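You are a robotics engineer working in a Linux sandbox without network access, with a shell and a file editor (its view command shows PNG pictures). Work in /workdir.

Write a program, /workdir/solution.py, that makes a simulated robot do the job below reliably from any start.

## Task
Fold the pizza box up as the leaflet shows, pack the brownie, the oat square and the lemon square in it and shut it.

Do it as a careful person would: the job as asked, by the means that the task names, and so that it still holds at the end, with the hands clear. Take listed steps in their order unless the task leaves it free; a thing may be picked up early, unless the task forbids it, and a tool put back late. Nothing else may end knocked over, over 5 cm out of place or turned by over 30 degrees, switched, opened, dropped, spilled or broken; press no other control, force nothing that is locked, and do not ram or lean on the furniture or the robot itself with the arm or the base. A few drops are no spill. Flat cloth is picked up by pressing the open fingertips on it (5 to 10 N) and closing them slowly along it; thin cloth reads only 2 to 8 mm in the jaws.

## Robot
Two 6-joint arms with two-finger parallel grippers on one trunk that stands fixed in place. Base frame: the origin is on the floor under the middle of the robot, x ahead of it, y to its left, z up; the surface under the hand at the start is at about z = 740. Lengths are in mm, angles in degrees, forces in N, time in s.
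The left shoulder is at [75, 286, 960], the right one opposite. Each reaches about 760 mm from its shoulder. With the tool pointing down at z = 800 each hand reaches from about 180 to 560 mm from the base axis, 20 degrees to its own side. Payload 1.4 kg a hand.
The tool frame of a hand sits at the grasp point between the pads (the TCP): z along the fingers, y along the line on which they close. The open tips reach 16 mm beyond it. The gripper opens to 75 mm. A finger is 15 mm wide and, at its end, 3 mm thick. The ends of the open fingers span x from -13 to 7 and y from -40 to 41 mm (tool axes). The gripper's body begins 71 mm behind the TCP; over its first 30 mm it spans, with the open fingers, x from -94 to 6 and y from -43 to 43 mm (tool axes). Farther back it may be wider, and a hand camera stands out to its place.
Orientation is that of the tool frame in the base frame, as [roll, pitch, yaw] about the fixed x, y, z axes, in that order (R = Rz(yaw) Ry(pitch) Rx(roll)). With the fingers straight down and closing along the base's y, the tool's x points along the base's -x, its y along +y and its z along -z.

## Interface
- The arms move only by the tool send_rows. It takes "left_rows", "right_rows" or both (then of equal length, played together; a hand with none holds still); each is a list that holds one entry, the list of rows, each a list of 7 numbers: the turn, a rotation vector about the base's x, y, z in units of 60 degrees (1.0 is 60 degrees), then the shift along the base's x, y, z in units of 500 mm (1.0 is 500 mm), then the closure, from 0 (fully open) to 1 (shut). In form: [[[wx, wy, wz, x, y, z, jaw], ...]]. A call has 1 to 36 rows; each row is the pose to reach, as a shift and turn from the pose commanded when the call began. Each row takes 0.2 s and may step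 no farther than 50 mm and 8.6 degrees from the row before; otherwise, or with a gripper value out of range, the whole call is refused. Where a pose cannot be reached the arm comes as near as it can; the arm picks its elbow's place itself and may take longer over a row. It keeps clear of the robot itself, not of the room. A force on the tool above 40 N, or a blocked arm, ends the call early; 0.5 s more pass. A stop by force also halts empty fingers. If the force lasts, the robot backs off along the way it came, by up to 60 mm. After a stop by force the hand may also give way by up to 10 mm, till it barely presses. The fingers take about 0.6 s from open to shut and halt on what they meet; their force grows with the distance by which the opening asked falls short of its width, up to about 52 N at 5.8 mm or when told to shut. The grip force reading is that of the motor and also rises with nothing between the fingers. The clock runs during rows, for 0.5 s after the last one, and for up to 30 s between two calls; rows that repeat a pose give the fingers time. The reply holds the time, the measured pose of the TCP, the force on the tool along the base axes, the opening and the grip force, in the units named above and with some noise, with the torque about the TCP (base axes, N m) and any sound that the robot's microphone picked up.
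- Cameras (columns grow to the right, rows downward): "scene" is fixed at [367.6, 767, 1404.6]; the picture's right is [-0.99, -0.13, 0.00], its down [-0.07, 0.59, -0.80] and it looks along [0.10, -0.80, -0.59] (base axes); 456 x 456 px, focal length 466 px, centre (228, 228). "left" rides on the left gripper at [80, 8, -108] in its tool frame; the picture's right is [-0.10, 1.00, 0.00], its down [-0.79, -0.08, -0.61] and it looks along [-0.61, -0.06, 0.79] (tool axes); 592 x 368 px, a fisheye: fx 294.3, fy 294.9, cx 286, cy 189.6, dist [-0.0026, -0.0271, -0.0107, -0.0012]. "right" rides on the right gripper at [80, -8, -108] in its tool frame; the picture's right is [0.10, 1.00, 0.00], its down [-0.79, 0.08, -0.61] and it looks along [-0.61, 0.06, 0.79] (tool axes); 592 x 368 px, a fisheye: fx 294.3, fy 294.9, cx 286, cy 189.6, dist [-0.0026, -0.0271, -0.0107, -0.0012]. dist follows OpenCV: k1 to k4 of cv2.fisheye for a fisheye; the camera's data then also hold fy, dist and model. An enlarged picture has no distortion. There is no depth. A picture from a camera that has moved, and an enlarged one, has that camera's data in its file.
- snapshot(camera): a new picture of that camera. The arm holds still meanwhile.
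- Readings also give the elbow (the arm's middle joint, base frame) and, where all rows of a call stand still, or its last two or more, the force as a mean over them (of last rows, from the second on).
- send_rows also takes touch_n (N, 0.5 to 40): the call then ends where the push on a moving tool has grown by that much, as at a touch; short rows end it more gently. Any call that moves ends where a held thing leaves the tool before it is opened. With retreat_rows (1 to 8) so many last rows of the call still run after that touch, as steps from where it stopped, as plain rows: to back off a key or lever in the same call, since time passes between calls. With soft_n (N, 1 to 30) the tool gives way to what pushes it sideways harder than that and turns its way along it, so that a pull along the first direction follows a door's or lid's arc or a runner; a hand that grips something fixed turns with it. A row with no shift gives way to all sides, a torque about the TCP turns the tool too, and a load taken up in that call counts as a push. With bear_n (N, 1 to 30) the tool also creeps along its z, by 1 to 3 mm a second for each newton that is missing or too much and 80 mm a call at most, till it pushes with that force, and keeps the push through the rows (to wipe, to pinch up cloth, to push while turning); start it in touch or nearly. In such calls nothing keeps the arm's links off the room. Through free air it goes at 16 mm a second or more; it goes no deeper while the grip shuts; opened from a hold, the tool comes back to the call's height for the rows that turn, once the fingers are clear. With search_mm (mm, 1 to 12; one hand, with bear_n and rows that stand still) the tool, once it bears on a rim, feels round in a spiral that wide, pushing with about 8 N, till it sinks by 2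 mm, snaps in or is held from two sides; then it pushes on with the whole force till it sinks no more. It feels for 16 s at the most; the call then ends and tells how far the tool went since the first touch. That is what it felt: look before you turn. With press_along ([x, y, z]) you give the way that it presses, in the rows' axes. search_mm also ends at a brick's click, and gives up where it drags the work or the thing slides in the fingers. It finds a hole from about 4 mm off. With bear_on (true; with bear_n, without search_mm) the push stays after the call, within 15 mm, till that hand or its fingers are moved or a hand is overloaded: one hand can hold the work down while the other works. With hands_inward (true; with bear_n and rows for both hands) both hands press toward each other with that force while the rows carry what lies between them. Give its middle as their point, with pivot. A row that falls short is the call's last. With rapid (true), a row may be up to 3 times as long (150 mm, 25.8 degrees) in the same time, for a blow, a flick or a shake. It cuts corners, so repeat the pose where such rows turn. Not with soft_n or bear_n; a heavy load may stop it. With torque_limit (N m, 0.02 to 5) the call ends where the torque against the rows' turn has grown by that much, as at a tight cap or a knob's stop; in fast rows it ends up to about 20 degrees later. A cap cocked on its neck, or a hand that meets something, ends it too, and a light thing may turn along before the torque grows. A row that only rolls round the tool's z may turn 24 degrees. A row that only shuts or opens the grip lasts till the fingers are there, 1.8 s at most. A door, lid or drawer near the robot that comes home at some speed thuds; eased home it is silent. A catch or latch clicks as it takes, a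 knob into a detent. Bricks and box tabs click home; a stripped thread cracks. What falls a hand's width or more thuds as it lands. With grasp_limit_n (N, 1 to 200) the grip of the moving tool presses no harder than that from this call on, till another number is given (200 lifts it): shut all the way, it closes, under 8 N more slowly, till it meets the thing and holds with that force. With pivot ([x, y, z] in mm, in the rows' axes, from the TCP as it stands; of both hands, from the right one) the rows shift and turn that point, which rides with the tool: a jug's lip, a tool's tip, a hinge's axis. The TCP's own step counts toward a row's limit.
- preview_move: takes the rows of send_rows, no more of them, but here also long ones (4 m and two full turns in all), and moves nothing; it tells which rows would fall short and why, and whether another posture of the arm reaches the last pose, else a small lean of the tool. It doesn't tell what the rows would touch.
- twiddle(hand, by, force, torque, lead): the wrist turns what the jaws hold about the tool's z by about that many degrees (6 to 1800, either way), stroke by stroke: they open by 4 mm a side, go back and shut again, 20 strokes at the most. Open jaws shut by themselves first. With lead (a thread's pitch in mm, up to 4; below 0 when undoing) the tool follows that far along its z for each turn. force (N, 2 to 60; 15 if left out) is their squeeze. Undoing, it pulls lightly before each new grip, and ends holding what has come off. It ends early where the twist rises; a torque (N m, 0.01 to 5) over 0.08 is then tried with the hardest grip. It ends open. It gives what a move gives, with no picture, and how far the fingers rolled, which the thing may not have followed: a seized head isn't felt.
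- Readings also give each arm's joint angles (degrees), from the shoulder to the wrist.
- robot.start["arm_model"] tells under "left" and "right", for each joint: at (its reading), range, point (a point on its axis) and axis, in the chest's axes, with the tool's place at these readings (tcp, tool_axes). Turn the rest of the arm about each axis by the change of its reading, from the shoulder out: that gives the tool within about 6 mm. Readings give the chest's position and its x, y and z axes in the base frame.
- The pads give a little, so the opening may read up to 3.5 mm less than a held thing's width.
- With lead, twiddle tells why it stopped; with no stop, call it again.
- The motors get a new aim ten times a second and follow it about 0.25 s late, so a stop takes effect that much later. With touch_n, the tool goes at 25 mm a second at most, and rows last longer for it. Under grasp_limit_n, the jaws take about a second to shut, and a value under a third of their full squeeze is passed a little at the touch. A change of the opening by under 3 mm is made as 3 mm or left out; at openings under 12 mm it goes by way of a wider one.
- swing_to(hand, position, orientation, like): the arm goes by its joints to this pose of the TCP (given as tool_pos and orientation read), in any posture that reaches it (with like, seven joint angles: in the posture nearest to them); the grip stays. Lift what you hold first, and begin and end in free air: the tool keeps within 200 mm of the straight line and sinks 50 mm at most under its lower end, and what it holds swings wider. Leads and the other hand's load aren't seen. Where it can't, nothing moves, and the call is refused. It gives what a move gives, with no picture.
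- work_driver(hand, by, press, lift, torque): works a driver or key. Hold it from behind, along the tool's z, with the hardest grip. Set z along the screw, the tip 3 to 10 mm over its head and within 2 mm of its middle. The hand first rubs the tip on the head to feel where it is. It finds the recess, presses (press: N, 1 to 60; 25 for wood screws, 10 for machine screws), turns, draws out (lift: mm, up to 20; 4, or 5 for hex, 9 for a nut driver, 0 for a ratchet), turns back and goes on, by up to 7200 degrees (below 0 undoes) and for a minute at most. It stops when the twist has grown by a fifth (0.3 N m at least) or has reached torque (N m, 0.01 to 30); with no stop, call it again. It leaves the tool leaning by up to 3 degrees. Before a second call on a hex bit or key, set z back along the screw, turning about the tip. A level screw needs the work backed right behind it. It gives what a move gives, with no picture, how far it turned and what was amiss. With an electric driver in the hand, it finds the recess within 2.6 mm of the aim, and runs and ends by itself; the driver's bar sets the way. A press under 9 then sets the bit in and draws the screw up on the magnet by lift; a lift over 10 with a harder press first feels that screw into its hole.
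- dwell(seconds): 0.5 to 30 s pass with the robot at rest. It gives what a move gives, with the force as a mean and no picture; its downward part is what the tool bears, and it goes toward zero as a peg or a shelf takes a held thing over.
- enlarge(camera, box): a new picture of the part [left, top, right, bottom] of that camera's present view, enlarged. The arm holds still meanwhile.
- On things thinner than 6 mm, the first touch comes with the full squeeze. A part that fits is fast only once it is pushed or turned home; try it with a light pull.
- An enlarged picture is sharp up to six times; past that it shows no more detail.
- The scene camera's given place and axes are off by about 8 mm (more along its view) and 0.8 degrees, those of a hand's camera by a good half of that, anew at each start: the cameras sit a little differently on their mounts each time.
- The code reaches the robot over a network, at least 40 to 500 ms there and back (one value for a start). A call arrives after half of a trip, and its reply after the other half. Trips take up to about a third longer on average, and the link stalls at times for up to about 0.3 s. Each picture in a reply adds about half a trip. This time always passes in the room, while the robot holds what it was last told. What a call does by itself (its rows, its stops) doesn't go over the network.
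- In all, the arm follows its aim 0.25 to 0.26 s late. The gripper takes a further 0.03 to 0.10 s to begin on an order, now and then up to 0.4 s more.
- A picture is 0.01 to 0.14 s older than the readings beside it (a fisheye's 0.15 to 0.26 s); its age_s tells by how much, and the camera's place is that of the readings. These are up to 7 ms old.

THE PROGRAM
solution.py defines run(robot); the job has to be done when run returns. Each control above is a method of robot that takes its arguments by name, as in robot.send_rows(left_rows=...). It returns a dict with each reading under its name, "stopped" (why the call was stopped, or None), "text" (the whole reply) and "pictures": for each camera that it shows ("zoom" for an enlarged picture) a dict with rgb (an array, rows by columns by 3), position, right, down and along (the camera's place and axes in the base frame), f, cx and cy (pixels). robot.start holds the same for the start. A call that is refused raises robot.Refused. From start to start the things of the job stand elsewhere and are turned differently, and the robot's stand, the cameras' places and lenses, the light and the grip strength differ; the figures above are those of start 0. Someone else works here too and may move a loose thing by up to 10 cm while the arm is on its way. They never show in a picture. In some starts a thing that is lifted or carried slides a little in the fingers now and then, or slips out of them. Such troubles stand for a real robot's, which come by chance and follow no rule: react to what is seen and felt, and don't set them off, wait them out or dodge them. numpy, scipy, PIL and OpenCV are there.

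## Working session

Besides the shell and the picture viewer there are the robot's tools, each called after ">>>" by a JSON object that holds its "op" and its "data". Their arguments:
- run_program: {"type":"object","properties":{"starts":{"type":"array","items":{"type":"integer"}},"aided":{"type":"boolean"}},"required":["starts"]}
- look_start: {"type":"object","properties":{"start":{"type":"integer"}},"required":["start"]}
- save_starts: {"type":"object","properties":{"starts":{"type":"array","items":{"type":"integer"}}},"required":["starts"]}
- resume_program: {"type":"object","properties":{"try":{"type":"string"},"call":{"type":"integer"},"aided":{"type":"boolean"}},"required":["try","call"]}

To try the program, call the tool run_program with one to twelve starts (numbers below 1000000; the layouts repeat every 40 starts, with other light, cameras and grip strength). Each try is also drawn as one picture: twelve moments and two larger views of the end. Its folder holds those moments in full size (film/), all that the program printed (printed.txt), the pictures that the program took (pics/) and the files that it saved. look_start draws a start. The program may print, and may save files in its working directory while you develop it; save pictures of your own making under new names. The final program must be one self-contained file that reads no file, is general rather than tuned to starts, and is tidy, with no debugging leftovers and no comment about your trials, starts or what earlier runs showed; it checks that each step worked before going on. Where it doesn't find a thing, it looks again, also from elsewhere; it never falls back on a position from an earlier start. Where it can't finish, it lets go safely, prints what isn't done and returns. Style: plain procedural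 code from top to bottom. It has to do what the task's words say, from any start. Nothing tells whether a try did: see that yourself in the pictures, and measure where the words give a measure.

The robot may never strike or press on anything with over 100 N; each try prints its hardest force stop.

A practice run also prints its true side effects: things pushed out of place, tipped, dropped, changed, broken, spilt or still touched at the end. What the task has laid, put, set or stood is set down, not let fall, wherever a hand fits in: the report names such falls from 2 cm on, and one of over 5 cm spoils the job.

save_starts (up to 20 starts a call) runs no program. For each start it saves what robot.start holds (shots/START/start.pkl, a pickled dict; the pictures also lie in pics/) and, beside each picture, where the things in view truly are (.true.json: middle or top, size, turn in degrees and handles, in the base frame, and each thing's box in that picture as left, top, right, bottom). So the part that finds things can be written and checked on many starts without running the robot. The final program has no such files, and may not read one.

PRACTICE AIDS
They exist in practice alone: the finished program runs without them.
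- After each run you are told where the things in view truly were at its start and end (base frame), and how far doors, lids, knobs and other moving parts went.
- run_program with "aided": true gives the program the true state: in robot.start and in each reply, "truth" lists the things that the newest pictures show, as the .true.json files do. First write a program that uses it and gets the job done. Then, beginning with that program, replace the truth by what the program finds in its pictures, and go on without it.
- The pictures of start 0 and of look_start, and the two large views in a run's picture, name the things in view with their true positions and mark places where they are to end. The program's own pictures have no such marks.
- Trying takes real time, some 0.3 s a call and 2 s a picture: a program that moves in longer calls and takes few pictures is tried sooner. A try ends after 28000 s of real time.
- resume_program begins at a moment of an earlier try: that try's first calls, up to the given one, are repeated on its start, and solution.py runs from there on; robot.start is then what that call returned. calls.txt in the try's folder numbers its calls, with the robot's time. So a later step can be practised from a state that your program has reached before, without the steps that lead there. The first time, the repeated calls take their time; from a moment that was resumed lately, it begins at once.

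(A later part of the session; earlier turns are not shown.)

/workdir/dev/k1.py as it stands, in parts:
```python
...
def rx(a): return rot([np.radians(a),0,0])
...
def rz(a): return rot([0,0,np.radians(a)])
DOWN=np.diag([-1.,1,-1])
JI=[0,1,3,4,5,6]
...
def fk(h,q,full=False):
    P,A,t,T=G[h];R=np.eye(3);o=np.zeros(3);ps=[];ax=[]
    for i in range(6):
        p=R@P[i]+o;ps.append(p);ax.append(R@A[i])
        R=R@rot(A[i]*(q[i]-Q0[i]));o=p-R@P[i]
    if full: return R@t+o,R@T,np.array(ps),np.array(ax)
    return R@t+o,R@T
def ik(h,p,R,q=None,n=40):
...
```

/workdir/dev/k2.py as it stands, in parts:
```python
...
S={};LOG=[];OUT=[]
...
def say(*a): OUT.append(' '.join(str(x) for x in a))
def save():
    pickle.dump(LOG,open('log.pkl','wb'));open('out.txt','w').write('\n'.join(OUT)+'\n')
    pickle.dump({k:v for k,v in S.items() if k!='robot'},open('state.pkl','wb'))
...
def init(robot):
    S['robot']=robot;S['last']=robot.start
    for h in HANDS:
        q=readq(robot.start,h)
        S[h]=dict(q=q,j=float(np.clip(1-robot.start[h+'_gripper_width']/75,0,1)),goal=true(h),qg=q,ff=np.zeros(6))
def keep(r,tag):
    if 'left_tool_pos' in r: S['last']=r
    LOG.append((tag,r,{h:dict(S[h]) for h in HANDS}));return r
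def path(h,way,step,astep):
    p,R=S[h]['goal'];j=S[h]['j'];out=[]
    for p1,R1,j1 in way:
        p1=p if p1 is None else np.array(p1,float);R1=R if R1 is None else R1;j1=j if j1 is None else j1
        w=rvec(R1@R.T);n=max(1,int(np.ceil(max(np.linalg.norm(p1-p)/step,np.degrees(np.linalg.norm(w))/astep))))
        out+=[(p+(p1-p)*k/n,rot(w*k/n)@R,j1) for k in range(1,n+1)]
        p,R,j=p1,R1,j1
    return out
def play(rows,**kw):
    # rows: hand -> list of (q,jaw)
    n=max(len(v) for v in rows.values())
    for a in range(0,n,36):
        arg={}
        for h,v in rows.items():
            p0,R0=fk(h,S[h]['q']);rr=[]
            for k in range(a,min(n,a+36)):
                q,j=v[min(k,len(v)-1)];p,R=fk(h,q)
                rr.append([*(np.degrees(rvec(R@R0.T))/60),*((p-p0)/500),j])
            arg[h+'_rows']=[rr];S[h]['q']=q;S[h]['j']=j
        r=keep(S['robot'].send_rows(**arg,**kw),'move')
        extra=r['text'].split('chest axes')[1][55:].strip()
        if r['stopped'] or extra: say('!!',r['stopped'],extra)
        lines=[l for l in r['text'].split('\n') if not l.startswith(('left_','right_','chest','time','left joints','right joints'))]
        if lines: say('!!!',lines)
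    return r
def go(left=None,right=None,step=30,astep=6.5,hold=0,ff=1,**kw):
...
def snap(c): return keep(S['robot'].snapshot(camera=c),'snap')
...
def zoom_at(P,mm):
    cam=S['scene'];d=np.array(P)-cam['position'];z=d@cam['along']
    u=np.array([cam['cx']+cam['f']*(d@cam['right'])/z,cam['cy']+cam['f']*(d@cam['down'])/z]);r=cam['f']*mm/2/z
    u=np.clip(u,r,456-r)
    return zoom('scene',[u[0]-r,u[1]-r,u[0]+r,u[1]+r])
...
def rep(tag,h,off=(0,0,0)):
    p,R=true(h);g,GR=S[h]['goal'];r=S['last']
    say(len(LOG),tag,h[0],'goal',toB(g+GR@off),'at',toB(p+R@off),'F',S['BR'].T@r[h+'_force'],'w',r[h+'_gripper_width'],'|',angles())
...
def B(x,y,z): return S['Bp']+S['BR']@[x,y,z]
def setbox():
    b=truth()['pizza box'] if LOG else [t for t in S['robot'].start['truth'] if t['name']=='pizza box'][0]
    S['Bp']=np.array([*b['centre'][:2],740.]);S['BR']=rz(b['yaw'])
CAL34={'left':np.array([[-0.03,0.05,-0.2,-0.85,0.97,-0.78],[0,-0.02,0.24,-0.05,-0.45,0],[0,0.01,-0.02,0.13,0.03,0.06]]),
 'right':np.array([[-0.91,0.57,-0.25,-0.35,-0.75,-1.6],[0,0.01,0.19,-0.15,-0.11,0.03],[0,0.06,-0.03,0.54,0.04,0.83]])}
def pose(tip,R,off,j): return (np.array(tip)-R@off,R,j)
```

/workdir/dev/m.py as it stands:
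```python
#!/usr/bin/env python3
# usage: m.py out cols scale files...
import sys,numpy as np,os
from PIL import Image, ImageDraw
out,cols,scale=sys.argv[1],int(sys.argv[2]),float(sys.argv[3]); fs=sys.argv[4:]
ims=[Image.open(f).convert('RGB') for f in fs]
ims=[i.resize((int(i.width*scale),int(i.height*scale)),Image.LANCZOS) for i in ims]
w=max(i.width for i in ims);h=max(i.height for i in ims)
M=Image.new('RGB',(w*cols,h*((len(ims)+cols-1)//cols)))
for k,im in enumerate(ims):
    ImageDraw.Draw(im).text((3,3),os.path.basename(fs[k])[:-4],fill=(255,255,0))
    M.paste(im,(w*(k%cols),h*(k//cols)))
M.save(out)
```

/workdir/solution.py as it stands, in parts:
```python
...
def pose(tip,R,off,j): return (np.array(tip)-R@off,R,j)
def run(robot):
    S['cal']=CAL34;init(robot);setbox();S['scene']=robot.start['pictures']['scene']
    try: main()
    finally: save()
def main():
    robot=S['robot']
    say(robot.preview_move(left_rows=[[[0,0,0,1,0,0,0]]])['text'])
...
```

>>> {"op": "run_program", "data": {"starts": [34], "aided": true}}

```text
start 34: the program ran to its end; ended at 37 s after 34 calls; force stops 0; side effects: bake box is still touched; picture: runs/007_start34/film.png
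truly, at the start (base frame, mm): pizza box middle [347.0, 99.0, 741.0], turned -90.0 degrees; brownie middle [446.0, -125.0, 761.0], turned 171.0 degrees; pizza box inside top [348.0, 99.0, 743.0], turned -90.0 degrees; oat square middle [426.0, -213.0, 761.0], turned 161.0 degrees; lemon square middle [407.0, -301.0, 761.0], turned 170.0 degrees; pizza box right front ear middle [239.0, -1.0, 741.0], turned to -0.0 degrees (shut 90.0, open 0.0); pizza box front wall middle [241.0, 99.0, 741.0], turned to -0.0 degrees (shut 90.0, open 0.0); pizza box wall top middle [215.0, 99.0, 741.0], turned to -0.0 degrees (shut 90.0, open 0.0); pizza box right side middle [347.0, -2.0, 741.0], turned to 0.0 degrees (shut 90.0, open 0.0); pizza box inner wall middle [188.0, 99.0, 741.0], turned to -0.0 degrees (shut 90.0, open 0.0); pizza box left front ear middle [239.0, 199.0, 741.0], turned to -0.0 degrees (shut 90.0, open 0.0); pizza box left side middle [347.0, 199.0, 741.0], turned to 0.0 degrees (shut 90.0, open 0.0); pizza box right back ear middle [451.0, -1.0, 741.0], turned to 0.0 degrees (shut 90.0, open 0.0); pizza box back wall middle [452.0, 99.0, 741.0], turned to -0.0 degrees (shut 90.0, open 0.0); serving board middle [426.0, -213.0, 746.0], turned 167.0 degrees; pizza box left back ear middle [451.0, 199.0, 741.0], turned to 0.0 degrees (shut 90.0, open 0.0)
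truly, at the end (base frame, mm): pizza box middle [348.0, 103.0, 741.0], turned -90.0 degrees; brownie middle [446.0, -125.0, 761.0], turned 171.0 degrees; pizza box inside top [349.0, 103.0, 743.0], turned -90.0 degrees; oat square middle [426.0, -213.0, 761.0], turned 161.0 degrees; lemon square middle [407.0, -301.0, 761.0], turned 170.0 degrees; pizza box left side middle [348.0, 203.0, 742.0], turned to 0.5 degrees (shut 90.0, open 0.0); pizza box right side middle [347.0, 2.0, 742.0], turned to 0.1 degrees (shut 90.0, open 0.0); pizza box front wall middle [242.0, 103.0, 741.0], turned to 0.0 degrees (shut 90.0, open 0.0); pizza box back wall middle [453.0, 102.0, 741.0], turned to 0.0 degrees (shut 90.0, open 0.0); pizza box left back ear middle [452.0, 202.0, 742.0], turned to 0.0 degrees (shut 90.0, open 0.0); pizza box left front ear middle [240.0, 203.0, 742.0], turned to 0.0 degrees (shut 90.0, open 0.0); pizza box right back ear middle [452.0, 2.0, 742.0], turned to 0.0 degrees (shut 90.0, open 0.0); pizza box right front ear middle [240.0, 3.0, 742.0], turned to 0.0 degrees (shut 90.0, open 0.0); pizza box wall top middle [215.0, 103.0, 742.0], turned to -0.0 degrees (shut 90.0, open 0.0); carbon cartridge middle [389.0, 345.0, 790.0], turned -90.0 degrees; pizza box inner wall middle [189.0, 103.0, 742.0], turned to -0.0 degrees (shut 90.0, open 0.0)
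truly, parts that move: pizza box right front ear turns from 90 (shut) to 0 (open) degrees: -0 at the start, -0 to -0 on the way, 0 at the end; pizza box front wall turns from 90 (shut) to 0 (open) degrees: -0 at the start, -0 to -0 on the way, 0 at the end; pizza box wall top turns from 90 (shut) to 0 (open) degrees: -0 at the start, -0 to -0 on the way, -0 at the end; pizza box right side turns from 90 (shut) to 0 (open) degrees: 0 at the start, 0 to 0.1 on the way, 0.1 at the end; pizza box inner wall turns from 90 (shut) to 0 (open) degrees: -0 at the start, -0 to -0 on the way, -0 at the end; pizza box left front ear turns from 90 (shut) to 0 (open) degrees: -0 at the start, -0 to -0 on the way, 0 at the end; pizza box left side turns from 90 (shut) to 0 (open) degrees: 0 at the start, 0 to 3.4 on the way, 0.5 at the end; pizza box right back ear turns from 90 (shut) to 0 (open) degrees: 0 at the start, 0 to 0 on the way, 0 at the end
```

```bash
cd /workdir; R=$(ls -d runs/* | tail -1); cat $R/out.txt; dev/m.py tmp/a.png 3 1 $(ls $R/pics/*.png | tail -n +4)
```

```text
left hand would fall short: row 1 (row 1: joint 4 at its end (1 is at the shoulder); short by 364.0 mm and 0.0 degrees; no clear posture reaches the last pose from here)
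2 above r goal [30. -0. 20.] at [29.5 -3.6 19.1] F [0.4 0.9 1.4] w 0.0 | [347.0, 99.0, 741.0] -90.0 t0 
3 press r goal [30. -0. 10.] at [30.5 -4.1  8.4] F [-0.1  0.3  1.3] w 0.0 | [347.0, 99.0, 741.0] -90.0 t0 
4 press r goal [30. -0.  5.] at [30.4 -4.1  3.6] F [0.  0.  0.9] w 0.0 | [347.0, 99.0, 741.0] -90.0 t0 
5 press r goal [30. -0.  0.] at [30.1 -4.4 -0.1] F [ 1.1 -0.3  2.3] w 0.0 | [347.0, 99.0, 741.0] -90.0 t0 
6 press r goal [30. -0. -5.] at [29.8 -4.3 -0.6] F [ 1.7 -1.2  4.5] w 0.0 | [347.0, 99.0, 741.0] -90.0 t0 
7 press r goal [ 30.  -0. -10.] at [28.7 -4.1 -1. ] F [ 2.7 -1.1  5.2] w 0.0 | [347.0, 100.0, 741.0] -90.0 t0 
!! None .0001, 1.0]]
8 press r goal [ 30.  -0. -20.] at [26.7 -4.6 -1.6] F [ 3.2 -0.6 10. ] w 0.0 | [347.0, 101.0, 741.0] -90.0 t0 
!! None .0001, 1.0]]
9 press r goal [ 30.  -0. -30.] at [25.5 -4.2 -2.7] F [ 6.6 -3.6 13.2] w 0.0 | [347.0, 102.0, 741.0] -90.0 t0 
!! None .0001, 1.0]]
10 above l goal [-135.    0.   15.] at [-136.2   -1.9   13.7] F [-0.4  0.7  1.9] w 45.1 | [347.0, 102.0, 741.0] -90.0 t0 
!! None .0001, 1.0]]
11 down l goal [-135.    0.    8.] at [-136.4   -2.1    6.3] F [0.4 0.3 2.4] w 45.1 | [347.0, 102.0, 741.0] -90.0 t0 
!! None .0001, 1.0]]
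12 down l goal [-135.    0.    4.] at [-136.3   -3.1    2.5] F [0.4 0.1 1. ] w 45.1 | [347.0, 103.0, 741.0] -90.0 t0 
!! None .0001, 1.0]]
13 down l goal [-135.    0.    0.] at [-136.4   -2.5   -1.3] F [-0.6  0.3  1.9] w 44.8 | [347.0, 103.0, 741.0] -90.0 t0 
!! None .0001, 1.0]]
14 down l goal [-135.    0.   -4.] at [-136.4   -2.2   -1.5] F [ 0.3 -0.7  4.1] w 44.8 | [347.0, 103.0, 741.0] -90.0 t0 
!! None .0001, 1.0]]
15 down l goal [-135.    0.   -8.] at [-135.9   -2.1   -1.9] F [-1.1  0.   7. ] w 44.8 | [347.0, 103.0, 741.0] -90.0 t0 
!! None 1.0]]
18 in l goal [-125.    0.   -8.] at [-132.9   -1.7   -1.4] F [-8.   0.9  7. ] w 45.1 | [347.0, 103.0, 741.0] -90.0 t0 
!! None .0001, 1.0]]
19 in l goal [-120.    0.   -8.] at [-128.2    0.7   -1.5] F [-4.1  1.3  4.1] w 45.1 | [347.0, 103.0, 741.0] -90.0 t0 
!! None 1.0]]
20 in l goal [-115.    0.   -8.] at [-127.5    2.6   -1.2] F [-8.8  1.3  5.4] w 45.1 | [347.0, 103.0, 741.0] -90.0 t0 
!! None 1.0]]
21 in l goal [-110.    0.   -8.] at [-127.     4.    -1.4] F [-10.8   1.3   6.3] w 45.1 | [347.0, 103.0, 741.0] -90.0 t0 
!! None 1.0]]
22 in l goal [-105.    0.   -8.] at [-126.4    4.1   -1.3] F [-13.3   1.2   9.4] w 45.1 | [347.0, 103.0, 741.0] -90.0 t0 
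!! None 1.0]]
23 in l goal [-100.    0.   -8.] at [-125.8    4.9   -1.4] F [-14.1   0.9   9.3] w 45.5 | [348.0, 103.0, 741.0] -90.0 t0 
!! None 1.0]]
26 up l goal [-100.    0.    0.] at [-125.8    4.9   -0.8] F [-11.5   1.    3.4] w 45.5 | [348.0, 102.0, 741.0] -90.0 t0 
!! None 1.0]]
27 up l goal [-100.    0.    5.] at [-125.9    4.7   -0.5] F [-10.4   1.7   0.9] w 45.5 | [348.0, 102.0, 741.0] -90.0 t0 
!! None 1.0]]
28 up l goal [-100.    0.   10.] at [-125.1    5.1    1.5] F [-9.3  2.5 -0.8] w 45.5 | [348.0, 102.0, 741.0] -90.0 t0 
!! None 1.0]]
29 up l goal [-100.    0.   15.] at [-125.1    4.5    4.6] F [-8.2  0.5 -2. ] w 45.5 | [348.0, 102.0, 741.0] -90.0 t0 ls=3
!! None .0001, 1.0]]
30 up l goal [-100.    0.   20.] at [-101.7    3.3   19.3] F [-1.   0.2 -1. ] w 45.1 | [348.0, 102.0, 741.0] -90.0 t0 
!! None .0001, 1.0]]
31 up l goal [-100.    0.   25.] at [-101.6    1.    23.9] F [-0.  -0.1 -2.1] w 45.1 | [348.0, 103.0, 741.0] -90.0 t0 
```

View /workdir/tmp/a.png

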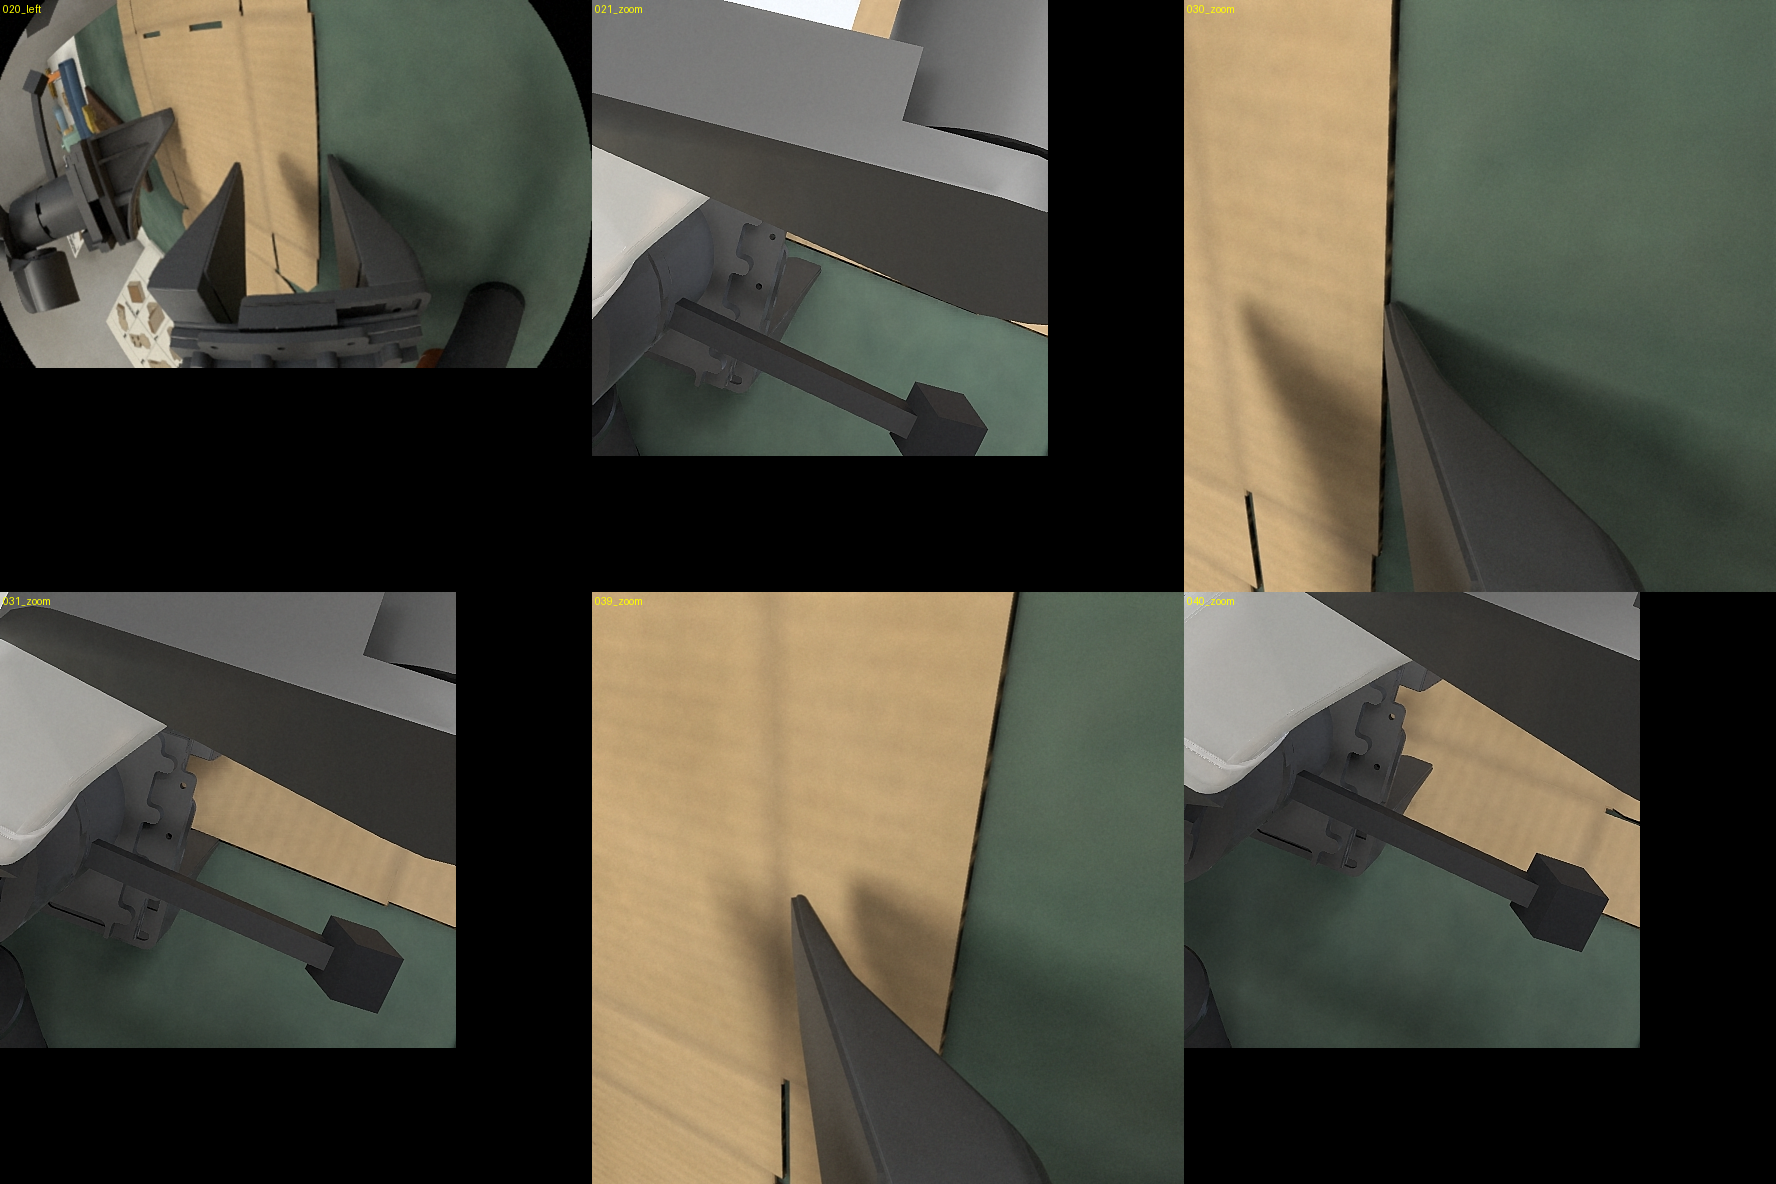

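```bash
cd /workdir; python3 - <<'E'
s=open('dev/k2.py').read()
s=s.replace("""        extra=r['text'].split('chest axes')[1][55:].strip()
        if r['stopped'] or extra: say('!!',r['stopped'],extra)
""","""        if r['stopped']: say('!!',r['stopped'])
""")
s+='''
def run(robot):
    S['cal']=CAL34;init(robot);setbox();S['scene']=robot.start['pictures']['scene']
    try: main()
    finally: save()
'''
open('dev/k2.py','w').write(s)
E
cat > dev/show.sh <<'E'
#!/bin/bash
# show.sh cols scale [skip]
cd /workdir; R=$(ls -dt runs/* | head -1); echo $R; cat $R/out.txt; F=$(ls $R/pics/*.png | grep -v /000_ | tail -n +${3:-1}); [ -n "$F" ] && dev/m.py tmp/a.png ${1:-3} ${2:-1} $F
E
chmod +x dev/show.sh
cat dev/k1.py dev/k2.py > solution.py; cat >> solution.py <<'E'
def main():
    tip=np.array([0,0,16.])
    RR=rx(25)@rz(20)@DOWN
    go(left=([330,300,900],DOWN,0),right=pose(B(50,0,120),RR,tip,1))
    go(right=pose(B(50,0,10),RR,tip,1));go(right=pose(B(50,0,-25),RR,tip,1),step=10)
    for al,push in((6,12),(15,12),(25,12),(6,24),(60,12)):
        setbox();say('alpha',al,push)
        RL=rx(-al)@DOWN;j=0;f=np.array([0,75*(1-j)/2,16])
        go(left=[pose(B(-130,0,60),RL,f,j),pose(B(-130,0,10),RL,f,j)])
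        go(left=[pose(B(-130,0,-5),RL,f,j),pose(B(-122+push,0,-5),RL,f,j)],step=5);rep('in','left',f)
        for z in(4,9,14,20):
            x=-76.5-np.sqrt(45.4**2-z**2)
            go(left=pose(B(x+push,0,z),RL,f,j),step=5);rep('up','left',f)
        go(left=pose(B(-135,0,30),RL,f,j));rep('off','left',f)
E
```

```text
(no output)
```

>>> {"op": "run_program", "data": {"starts": [34], "aided": true}}

```text
start 34: the program ran to its end; ended at 51 s after 38 calls; force stops 0; side effects: bake box is still touched; wf carbon is still touched; picture: runs/008_start34/film.png
truly, at the start (base frame, mm): pizza box middle [347.0, 99.0, 741.0], turned -90.0 degrees; brownie middle [446.0, -125.0, 761.0], turned 171.0 degrees; pizza box inside top [348.0, 99.0, 743.0], turned -90.0 degrees; oat square middle [426.0, -213.0, 761.0], turned 161.0 degrees; lemon square middle [407.0, -301.0, 761.0], turned 170.0 degrees; pizza box right front ear middle [239.0, -1.0, 741.0], turned to -0.0 degrees (shut 90.0, open 0.0); pizza box front wall middle [241.0, 99.0, 741.0], turned to -0.0 degrees (shut 90.0, open 0.0); pizza box wall top middle [215.0, 99.0, 741.0], turned to -0.0 degrees (shut 90.0, open 0.0); pizza box right side middle [347.0, -2.0, 741.0], turned to 0.0 degrees (shut 90.0, open 0.0); pizza box inner wall middle [188.0, 99.0, 741.0], turned to -0.0 degrees (shut 90.0, open 0.0); pizza box left front ear middle [239.0, 199.0, 741.0], turned to -0.0 degrees (shut 90.0, open 0.0); pizza box left side middle [347.0, 199.0, 741.0], turned to 0.0 degrees (shut 90.0, open 0.0); pizza box right back ear middle [451.0, -1.0, 741.0], turned to 0.0 degrees (shut 90.0, open 0.0); pizza box back wall middle [452.0, 99.0, 741.0], turned to -0.0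 degrees (shut 90.0, open 0.0); serving board middle [426.0, -213.0, 746.0], turned 167.0 degrees; pizza box left back ear middle [451.0, 199.0, 741.0], turned to 0.0 degrees (shut 90.0, open 0.0)
truly, at the end (base frame, mm): pizza box middle [348.0, 104.0, 741.0], turned -90.0 degrees; brownie middle [446.0, -125.0, 761.0], turned 171.0 degrees; pizza box inside top [350.0, 104.0, 743.0], turned -90.0 degrees; oat square middle [426.0, -213.0, 761.0], turned 161.0 degrees; lemon square middle [407.0, -301.0, 761.0], turned 170.0 degrees; pizza box right side middle [348.0, 3.0, 742.0], turned to 1.1 degrees (shut 90.0, open 0.0); pizza box left side middle [348.0, 204.0, 742.0], turned to -0.0 degrees (shut 90.0, open 0.0); pizza box right back ear middle [453.0, 4.0, 742.0], turned to 0.1 degrees (shut 90.0, open 0.0); pizza box right front ear middle [241.0, 4.0, 742.0], turned to 0.0 degrees (shut 90.0, open 0.0); pizza box front wall middle [243.0, 104.0, 742.0], turned to 0.1 degrees (shut 90.0, open 0.0); pizza box back wall middle [453.0, 104.0, 741.0], turned to 0.0 degrees (shut 90.0, open 0.0); pizza box left back ear middle [453.0, 204.0, 742.0], turned to 0.3 degrees (shut 90.0, open 0.0); pizza box left front ear middle [241.0, 204.0, 742.0], turned to -0.0 degrees (shut 90.0, open 0.0); carbon cartridge middle [392.0, 358.0, 793.0], turned -90.0 degrees; pizza box wall top middle [216.0, 104.0, 742.0], turned to -0.0 degrees (shut 90.0, open 0.0); pizza box inner wall middle [189.0, 104.0, 742.0], turned to -0.0 degrees (shut 90.0, open 0.0)
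truly, parts that move: pizza box right front ear turns from 90 (shut) to 0 (open) degrees: -0 at the start, -0 to -0 on the way, 0 at the end; pizza box front wall turns from 90 (shut) to 0 (open) degrees: -0 at the start, -0 to 0.2 on the way, 0.1 at the end; pizza box wall top turns from 90 (shut) to 0 (open) degrees: -0 at the start, -0 to -0 on the way, -0 at the end; pizza box right side turns from 90 (shut) to 0 (open) degrees: 0 at the start, 0 to 2.8 on the way, 1.1 at the end; pizza box inner wall turns from 90 (shut) to 0 (open) degrees: -0 at the start, -0 to -0 on the way, -0 at the end; pizza box left front ear turns from 90 (shut) to 0 (open) degrees: -0 at the start, -0 to -0 on the way, -0 at the end; pizza box left side turns from 90 (shut) to 0 (open) degrees: 0 at the start, 0 to 9.8 on the way, -0 at the end; pizza box right back ear turns from 90 (shut) to 0 (open) degrees: 0 at the start, 0 to 0.1 on the way, 0.1 at the end
```

```bash
cd /workdir; dev/show.sh
```

```text
runs/008_start34
alpha 6 12
5 in l goal [-110.    0.   -5.] at [-123.1   -3.8   -2.4] F [-4.6 -3.5  4.6] w 75.1 | [347.0, 101.0, 741.0] -90.0 t0 
6 up l goal [-109.7    0.     4. ] at [-123.2   -3.6    1.3] F [-4.1 -1.1 -3.5] w 75.1 | [347.0, 101.0, 741.0] -90.0 t0 ls=3
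7 up l goal [-109.    0.    9.] at [-112.2    1.     9.3] F [ 0.2  0.6 -1.4] w 75.1 | [347.0, 101.0, 741.0] -90.0 t0 ls=1
8 up l goal [-107.7    0.    14. ] at [-109.9    0.9   14. ] F [ 0.3  2.  -2.9] w 75.1 | [347.0, 101.0, 741.0] -90.0 t0 ls=1
9 up l goal [-105.3    0.    20. ] at [-107.4    0.7   19.7] F [-0.7  0.  -1.4] w 75.1 | [347.0, 102.0, 741.0] -90.0 t0 ls=1
10 off l goal [-135.    0.   30.] at [-136.1   -1.    30. ] F [ 2.2  4.1 -1.6] w 75.1 | [347.0, 102.0, 741.0] -90.0 t0 ls=1
alpha 15 12
12 in l goal [-110.    0.   -5.] at [-123.5   -2.8   -2.1] F [-3.7 -2.4  3.8] w 75.1 | [347.0, 102.0, 741.0] -90.0 t0 ls=1
13 up l goal [-109.7    0.     4. ] at [-123.6   -2.6    1.2] F [-2.5  2.  -4.1] w 75.1 | [347.0, 102.0, 741.0] -90.0 t0 ls=4
14 up l goal [-109.    0.    9.] at [-115.8   -2.2    8.7] F [-0.7  2.4 -2.5] w 75.1 | [347.0, 102.0, 741.0] -90.0 t0 
15 up l goal [-107.7    0.    14. ] at [-111.2    0.5   13.2] F [ 0.2  0.4 -1.4] w 75.1 | [347.0, 102.0, 741.0] -90.0 t0 
16 up l goal [-105.3    0.    20. ] at [-109.6    0.3   19.2] F [-1.5 -0.5 -1.2] w 75.1 | [347.0, 102.0, 741.0] -90.0 t0 
17 off l goal [-135.    0.   30.] at [-135.8   -0.4   29.7] F [ 0.5  2.4 -1.7] w 75.1 | [347.0, 102.0, 741.0] -90.0 t0 
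alpha 25 12
19 in l goal [-110.    0.   -5.] at [-127.6   -3.    -2. ] F [-7.  -2.4 10.6] w 75.1 | [347.0, 102.0, 741.0] -90.0 t0 
20 up l goal [-109.7    0.     4. ] at [-124.1   -3.1   -0.3] F [-2.6  0.5 -2.8] w 75.1 | [347.0, 103.0, 741.0] -90.0 t0 
21 up l goal [-109.    0.    9.] at [-112.9    0.6    8.2] F [-1.9 -0.7 -1.7] w 75.1 | [347.0, 103.0, 741.0] -90.0 t0 
22 up l goal [-107.7    0.    14. ] at [-111.8    0.8   13.4] F [-0.9 -0.1 -1.8] w 75.1 | [347.0, 103.0, 741.0] -90.0 t0 
23 up l goal [-105.3    0.    20. ] at [-108.9    0.3   18.9] F [-0.1 -0.3 -2.3] w 75.1 | [347.0, 103.0, 741.0] -90.0 t0 
24 off l goal [-135.    0.   30.] at [-136.1    1.1   30.1] F [ 0.2  1.  -2.1] w 75.1 | [347.0, 103.0, 741.0] -90.0 t0 
alpha 6 24
26 in l goal [-98.   0.  -5.] at [-121.8   -2.7   -1.4] F [-8.3 -2.6  3.8] w 75.1 | [347.0, 103.0, 741.0] -90.0 t0 ls=1
27 up l goal [-97.7   0.    4. ] at [-121.8   -2.3    1.9] F [-5.7  1.  -3.9] w 75.1 | [347.0, 103.0, 741.0] -90.0 t0 ls=4
28 up l goal [-97.   0.   9.] at [-121.7   -2.6    6.1] F [-5.5  0.7 -3.3] w 75.1 | [347.0, 103.0, 742.0] -90.0 t0 ls=8
29 up l goal [-95.7   0.   14. ] at [-121.3   -2.6   11. ] F [-5.9 -0.5 -4.2] w 75.1 | [347.0, 103.0, 744.0] -90.0 t2 bw=1 ls=9 rs=2
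30 up l goal [-93.3   0.   20. ] at [-120.8   -2.7   16.1] F [-6.5  0.1 -3.5] w 75.1 | [347.0, 103.0, 745.0] -90.0 t3 bw=1 ls=10 rs=3
31 off l goal [-135.    0.   30.] at [-137.2    1.1   30.1] F [2.  2.8 0. ] w 75.1 | [348.0, 103.0, 741.0] -90.0 t0 rs=1
alpha 60 12
!!! ['the left forearm leant on something, up to 6 N']
33 in l goal [-110.    0.   -5.] at [-105.4   22.6   16.7] F [2.  0.1 8.2] w 75.1 | [348.0, 103.0, 741.0] -90.0 t0 rs=1
!!! ['the left forearm leant on something, up to 7 N']
34 up l goal [-109.7    0.     4. ] at [-106.6   20.3   16.4] F [1.  1.5 1.9] w 75.1 | [348.0, 103.0, 741.0] -90.0 t0 rs=1
!!! ['the left forearm leant on something, up to 7 N']
35 up l goal [-109.    0.    9.] at [-106.3   17.7   17.2] F [-0.4  2.   0.7] w 75.1 | [348.0, 103.0, 741.0] -90.0 t0 rs=1
!!! ['the left forearm leant on something, up to 5 N']
36 up l goal [-107.7    0.    14. ] at [-104.8   14.    19.8] F [-0.7  1.6 -1.4] w 75.1 | [348.0, 104.0, 741.0] -90.0 t0 rs=1
37 up l goal [-105.3    0.    20. ] at [-103.2    8.7   23.5] F [-1.1  3.3 -2.2] w 75.1 | [348.0, 104.0, 741.0] -90.0 t0 rs=1
38 off l goal [-135.    0.   30.] at [-134.4    0.3   30.3] F [ 3.4 -2.4  1. ] w 75.1 | [348.0, 104.0, 741.0] -90.0 t0 rs=1
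```

```bash
cd /workdir; cat dev/k1.py dev/k2.py > solution.py; cat >> solution.py <<'E'
def main():
    tip=np.array([0,0,16.])
    RR=rx(35)@rz(0)@DOWN
    go(left=([330,300,900],DOWN,0),right=pose(B(-20,-40,120),RR,tip,1))
    go(right=pose(B(-20,-40,10),RR,tip,1));go(right=pose(B(-20,-40,-30),RR,tip,1),step=10);rep('hold','right',tip)
    al,push=6,26
    setbox()
    RL=rx(-al)@DOWN;j=0;f=np.array([0,75*(1-j)/2,16]);Y=20
    go(left=[pose(B(-130,Y,60),RL,f,j),pose(B(-130,Y,10),RL,f,j)])
    go(left=[pose(B(-130,Y,-5),RL,f,j),pose(B(-122+push,Y,-5),RL,f,j)],step=5);rep('in','left',f)
    for a in(6,12,18,24,30,36,42,48):
        c,s=np.cos(np.radians(a)),np.sin(np.radians(a))
        go(left=pose(B(-76.5-45.4*c+push*c,Y,45.4*s-push*s*.5),RL,f,j),step=5);rep('up','left',f)
    snap('left')
    go(left=pose(B(-135,Y,30),RL,f,j));rep('off','left',f)
    for k in range(3): keep(S['robot'].dwell(seconds=3),'dwell');rep('wait','left',f)
    zoom_at(B(-50,0,30),400)
E
```

```text
(no output)
```

>>> {"op": "run_program", "data": {"starts": [34], "aided": true}}

```text
start 34: the program ran to its end; ended at 30 s after 19 calls; force stops 0; side effects: bake box is still touched; picture: runs/009_start34/film.png
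truly, at the start (base frame, mm): pizza box middle [347.0, 99.0, 741.0], turned -90.0 degrees; brownie middle [446.0, -125.0, 761.0], turned 171.0 degrees; pizza box inside top [348.0, 99.0, 743.0], turned -90.0 degrees; oat square middle [426.0, -213.0, 761.0], turned 161.0 degrees; lemon square middle [407.0, -301.0, 761.0], turned 170.0 degrees; pizza box right front ear middle [239.0, -1.0, 741.0], turned to -0.0 degrees (shut 90.0, open 0.0); pizza box front wall middle [241.0, 99.0, 741.0], turned to -0.0 degrees (shut 90.0, open 0.0); pizza box wall top middle [215.0, 99.0, 741.0], turned to -0.0 degrees (shut 90.0, open 0.0); pizza box right side middle [347.0, -2.0, 741.0], turned to 0.0 degrees (shut 90.0, open 0.0); pizza box inner wall middle [188.0, 99.0, 741.0], turned to -0.0 degrees (shut 90.0, open 0.0); pizza box left front ear middle [239.0, 199.0, 741.0], turned to -0.0 degrees (shut 90.0, open 0.0); pizza box left side middle [347.0, 199.0, 741.0], turned to 0.0 degrees (shut 90.0, open 0.0); pizza box right back ear middle [451.0, -1.0, 741.0], turned to 0.0 degrees (shut 90.0, open 0.0); pizza box back wall middle [452.0, 99.0, 741.0], turned to -0.0 degrees (shut 90.0, open 0.0); serving board middle [426.0, -213.0, 746.0], turned 167.0 degrees; pizza box left back ear middle [451.0, 199.0, 741.0], turned to 0.0 degrees (shut 90.0, open 0.0)
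truly, at the end (base frame, mm): pizza box middle [351.0, 114.0, 741.0], turned -91.0 degrees; brownie middle [446.0, -125.0, 761.0], turned 171.0 degrees; pizza box inside top [352.0, 114.0, 743.0], turned -91.0 degrees; oat square middle [426.0, -213.0, 761.0], turned 161.0 degrees; lemon square middle [407.0, -301.0, 761.0], turned 170.0 degrees; pizza box left side middle [353.0, 215.0, 741.0], turned to 0.0 degrees (shut 90.0, open 0.0); pizza box front wall middle [245.0, 117.0, 741.0], turned to 0.0 degrees (shut 90.0, open 0.0); pizza box wall top middle [218.0, 117.0, 742.0], turned to -0.0 degrees (shut 90.0, open 0.0); pizza box left back ear middle [457.0, 212.0, 742.0], turned to 0.1 degrees (shut 90.0, open 0.0); pizza box left front ear middle [245.0, 217.0, 742.0], turned to 0.0 degrees (shut 90.0, open 0.0); pizza box right side middle [348.0, 14.0, 742.0], turned to 0.1 degrees (shut 90.0, open 0.0); pizza box inner wall middle [192.0, 118.0, 742.0], turned to -0.0 degrees (shut 90.0, open 0.0); pizza box right front ear middle [241.0, 17.0, 742.0], turned to 0.0 degrees (shut 90.0, open 0.0); carbon cartridge middle [389.0, 345.0, 790.0], turned -90.0 degrees; pizza box back wall middle [456.0, 112.0, 741.0], turned to 0.0 degrees (shut 90.0, open 0.0); mineral cartridge middle [474.0, 345.0, 790.0], turned -90.0 degrees
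truly, parts that move: pizza box right front ear turns from 90 (shut) to 0 (open) degrees: -0 at the start, -0 to -0 on the way, 0 at the end; pizza box front wall turns from 90 (shut) to 0 (open) degrees: -0 at the start, -0 to -0 on the way, 0 at the end; pizza box wall top turns from 90 (shut) to 0 (open) degrees: -0 at the start, -0 to -0 on the way, -0 at the end; pizza box right side turns from 90 (shut) to 0 (open) degrees: 0 at the start, 0 to 0.1 on the way, 0.1 at the end; pizza box inner wall turns from 90 (shut) to 0 (open) degrees: -0 at the start, -0 to -0 on the way, -0 at the end; pizza box left front ear turns from 90 (shut) to 0 (open) degrees: -0 at the start, -0 to -0 on the way, 0 at the end; pizza box left side turns from 90 (shut) to 0 (open) degrees: 0 at the start, 0 to 9.2 on the way, 0 at the end; pizza box right back ear turns from 90 (shut) to 0 (open) degrees: 0 at the start, 0 to 0.2 on the way, 0.2 at the end
```

```bash
cd /workdir; dev/show.sh
```

```text
runs/009_start34
3 hold r goal [-20. -40. -30.] at [-37.  -39.9  -1.7] F [ 4.8 -2.8  9.3] w 0.0 | [350.0, 115.0, 741.0] -91.0 t0 
5 in l goal [-96.  20.  -5.] at [-121.9   17.4   -1.9] F [-8.6 -3.1  3.7] w 75.1 | [350.0, 115.0, 741.0] -91.0 t0 ls=1
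6 up l goal [-95.8  20.    3.4] at [-122.1   17.9    1.2] F [-6.1 -0.1 -2.6] w 75.1 | [350.0, 115.0, 741.0] -91.0 t0 ls=4
7 up l goal [-95.5  20.    6.7] at [-121.8   17.8    3.7] F [-7.   0.5 -3.9] w 75.1 | [350.0, 115.0, 741.0] -91.0 t0 ls=6
8 up l goal [-95.  20.  10.] at [-120.9   18.6    6.1] F [-5.9  1.2 -4. ] w 75.1 | [350.0, 114.0, 741.0] -91.0 t0 ls=9
9 up l goal [-94.2  20.   13.2] at [-99.2  14.9  10.8] F [ 1.   1.6 -3.1] w 75.1 | [351.0, 114.0, 741.0] -91.0 t0 
10 up l goal [-93.3  20.   16.2] at [-96.4  19.8  15.4] F [ 0.  -0.6 -1.6] w 75.1 | [351.0, 114.0, 741.0] -91.0 t0 
11 up l goal [-92.2  20.   19. ] at [-94.6  20.7  18.5] F [-0.9  0.5 -1.7] w 75.1 | [351.0, 114.0, 741.0] -91.0 t0 
12 up l goal [-90.9  20.   21.7] at [-94.4  20.4  20.7] F [-1.5 -0.5 -2.2] w 75.1 | [351.0, 114.0, 741.0] -91.0 t0 
13 up l goal [-89.5  20.   24.1] at [-92.5  20.6  23.7] F [-0.3  2.2 -2.1] w 75.1 | [351.0, 114.0, 741.0] -91.0 t0 
15 off l goal [-135.   20.   30.] at [-136.5   19.3   30. ] F [-0.2  3.4 -1.7] w 75.1 | [351.0, 114.0, 741.0] -91.0 t0 
16 wait l goal [-135.   20.   30.] at [-137.    18.9   30.1] F [ 1.   2.9 -1.4] w 75.1 | [351.0, 114.0, 741.0] -91.0 t0 
17 wait l goal [-135.   20.   30.] at [-137.    18.8   30.1] F [ 0.4  1.5 -1.4] w 75.1 | [351.0, 114.0, 741.0] -91.0 t0 
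18 wait l goal [-135.   20.   30.] at [-137.2   18.8   30.2] F [ 1.3  2.  -0.5] w 75.1 | [351.0, 114.0, 741.0] -91.0 t0 
```

```bash
cd /workdir; cat > tmp/stiff.py <<'E'
import sys; sys.path.insert(0,'/workdir/dev')
from k1 import *
np.set_printoptions(precision=2,suppress=True,linewidth=170)
for run in ('007_start34','008_start34','009_start34'):
  L=pickle.load(open(f'/workdir/runs/{run}/log.pkl','rb'))
  X=[];Y=[]
  for t,r,S in L:
    if 'left_force' not in r: continue
    for h in('left','right'):
        q=ik(h,np.array(r[h+'_tool_pos']),Rot.from_euler('xyz',r[h+'_orientation'],degrees=True).as_matrix(),np.radians(r[h+'_joint angles'])[JI])[0]
        p,R,ps,ax=fk(h,q,True);J=np.vstack([np.cross(ax,p-ps).T/1000,ax.T])
        Y.append(J.T@np.r_[r[h+'_force'],r[h+'_ft_torque']]);X.append(q-S[h]['q'])
  X=np.array(X);Y=np.array(Y)
  for j in range(6):
    a=np.polyfit(X[:,j],Y[:,j],1);print(run,j,a,'res',np.std(np.polyval(a,X[:,j])-Y[:,j]).round(2),'range deg',np.degrees([X[:,j].min(),X[:,j].max()]))
E
python3 tmp/stiff.py
```

```text
007_start34 0 [69.36 -0.15] res 0.24 range deg [-3.04  0.17]
007_start34 1 [63.59 -0.  ] res 0.67 range deg [-4.15  0.98]
007_start34 2 [59.28 -0.31] res 0.32 range deg [-0.96  0.99]
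007_start34 3 [13.63  0.04] res 0.35 range deg [-0.96  3.54]
007_start34 4 [15.45 -0.08] res 0.18 range deg [-2.62  5.74]
007_start34 5 [10.35  0.  ] res 0.05 range deg [-2.04  0.47]
008_start34 0 [63.11  0.01] res 0.29 range deg [-1.71  0.28]
008_start34 1 [62.28 -0.12] res 0.59 range deg [-3.74  1.45]
008_start34 2 [46.65 -0.12] res 0.45 range deg [-1.31  1.57]
008_start34 3 [17.02  0.04] res 0.33 range deg [-2.63  3.48]
008_start34 4 [13.6  -0.03] res 0.14 range deg [-3.18  4.59]
008_start34 5 [10.08  0.02] res 0.06 range deg [-2.46  0.56]
009_start34 0 [60.14  0.02] res 0.27 range deg [-2.08  0.21]
009_start34 1 [57.2  -0.18] res 0.45 range deg [-3.1   1.71]
009_start34 2 [46.63 -0.25] res 0.41 range deg [-0.65  1.01]
009_start34 3 [32.64 -0.02] res 0.29 range deg [-0.68  1.57]
009_start34 4 [14.62 -0.1 ] res 0.14 range deg [-3.4   4.73]
009_start34 5 [10.23  0.03] res 0.05 range deg [-2.35  0.63]
```

```bash
cd /workdir; cat > tmp/stiff2.py <<'E'
import sys; sys.path.insert(0,'/workdir/dev')
from k1 import *
np.set_printoptions(precision=2,suppress=True,linewidth=170)
for run,idx in (('007_start34',[(7,'right'),(8,'right'),(14,'left'),(19,'left'),(22,'left'),(27,'left')]),('008_start34',[(2,'right'),(25,'left'),(28,'left')]),('009_start34',[(2,'right'),(4,'left'),(7,'left')])):
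  L=pickle.load(open(f'/workdir/runs/{run}/log.pkl','rb'))
  for i,h in idx:
        t,r,S=L[i]
        q=ik(h,np.array(r[h+'_tool_pos']),Rot.from_euler('xyz',r[h+'_orientation'],degrees=True).as_matrix(),np.radians(r[h+'_joint angles'])[JI])[0]
        p,R,ps,ax=fk(h,q,True);J=np.vstack([np.cross(ax,p-ps).T/1000,ax.T])
        tau=J.T@np.r_[r[h+'_force'],r[h+'_ft_torque']];d=q-S[h]['q']
        print(h[0],'tau',tau,'dq',np.degrees(d),'k',(tau/d).round(0))
E
python3 tmp/stiff2.py
```

```text
r tau [-0.64 -3.75 -1.29  0.37 -0.5   0.09] dq [-0.33 -3.2  -0.34  2.29 -1.38  0.23] k [112.  67. 217.   9.  21.  23.]
r tau [-0.47 -4.23 -0.34  1.31 -0.74  0.06] dq [-0.5  -4.15 -0.64  3.54 -2.06  0.3 ] k [54. 58. 31. 21. 21. 12.]
l tau [-0.32 -1.84 -0.71  0.39 -0.41  0.17] dq [-0.16 -2.01 -0.09  1.28  0.03  0.27] k [ 119.   52.  438.   18. -806.   35.]
l tau [-2.6  -1.84 -1.37 -0.15  0.7  -0.21] dq [-2.1  -0.69 -0.75  2.14  1.49 -1.46] k [ 71. 152. 105.  -4.  27.   8.]
l tau [-4.1  -2.76 -1.62  0.14  1.3  -0.3 ] dq [-3.04 -1.51 -0.96  3.21  4.46 -1.89] k [ 77. 104.  97.   2.  17.   9.]
l tau [-2.86 -0.3  -1.02 -0.61  1.45 -0.41] dq [-2.17  0.63  0.07 -0.6   5.73 -1.93] k [  75.  -27. -850.   58.   14.   12.]
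r tau [-1.05 -4.71 -0.95  0.98 -0.66  0.1 ] dq [-0.49 -3.6  -0.62  3.16 -1.87  0.15] k [121.  75.  87.  18.  20.  37.]
l tau [-2.07 -0.22  1.45  1.22  0.9  -0.35] dq [-1.71 -1.31  0.99  1.83  3.6  -1.89] k [70. 10. 84. 38. 14. 11.]
l tau [-1.55  1.61  1.53  0.35  0.96 -0.33] dq [-1.46  1.31  1.48  0.48  4.44 -2.15] k [61. 70. 59. 42. 12.  9.]
r tau [ 0.03 -3.21 -0.41  0.26 -0.99  0.13] dq [-0.08 -3.1  -0.39  0.16 -3.05  0.35] k [-26.  59.  60.  95.  19.  21.]
l tau [-2.32 -0.23  1.43  1.25  1.01 -0.45] dq [-2.08 -1.22  0.99  1.57  4.02 -2.35] k [64. 11. 83. 46. 14. 11.]
l tau [-1.86  1.28  0.71 -0.11  1.02 -0.38] dq [-1.73  1.71  0.94  0.44  4.73 -2.22] k [ 61.  43.  43. -14.  12.  10.]
```

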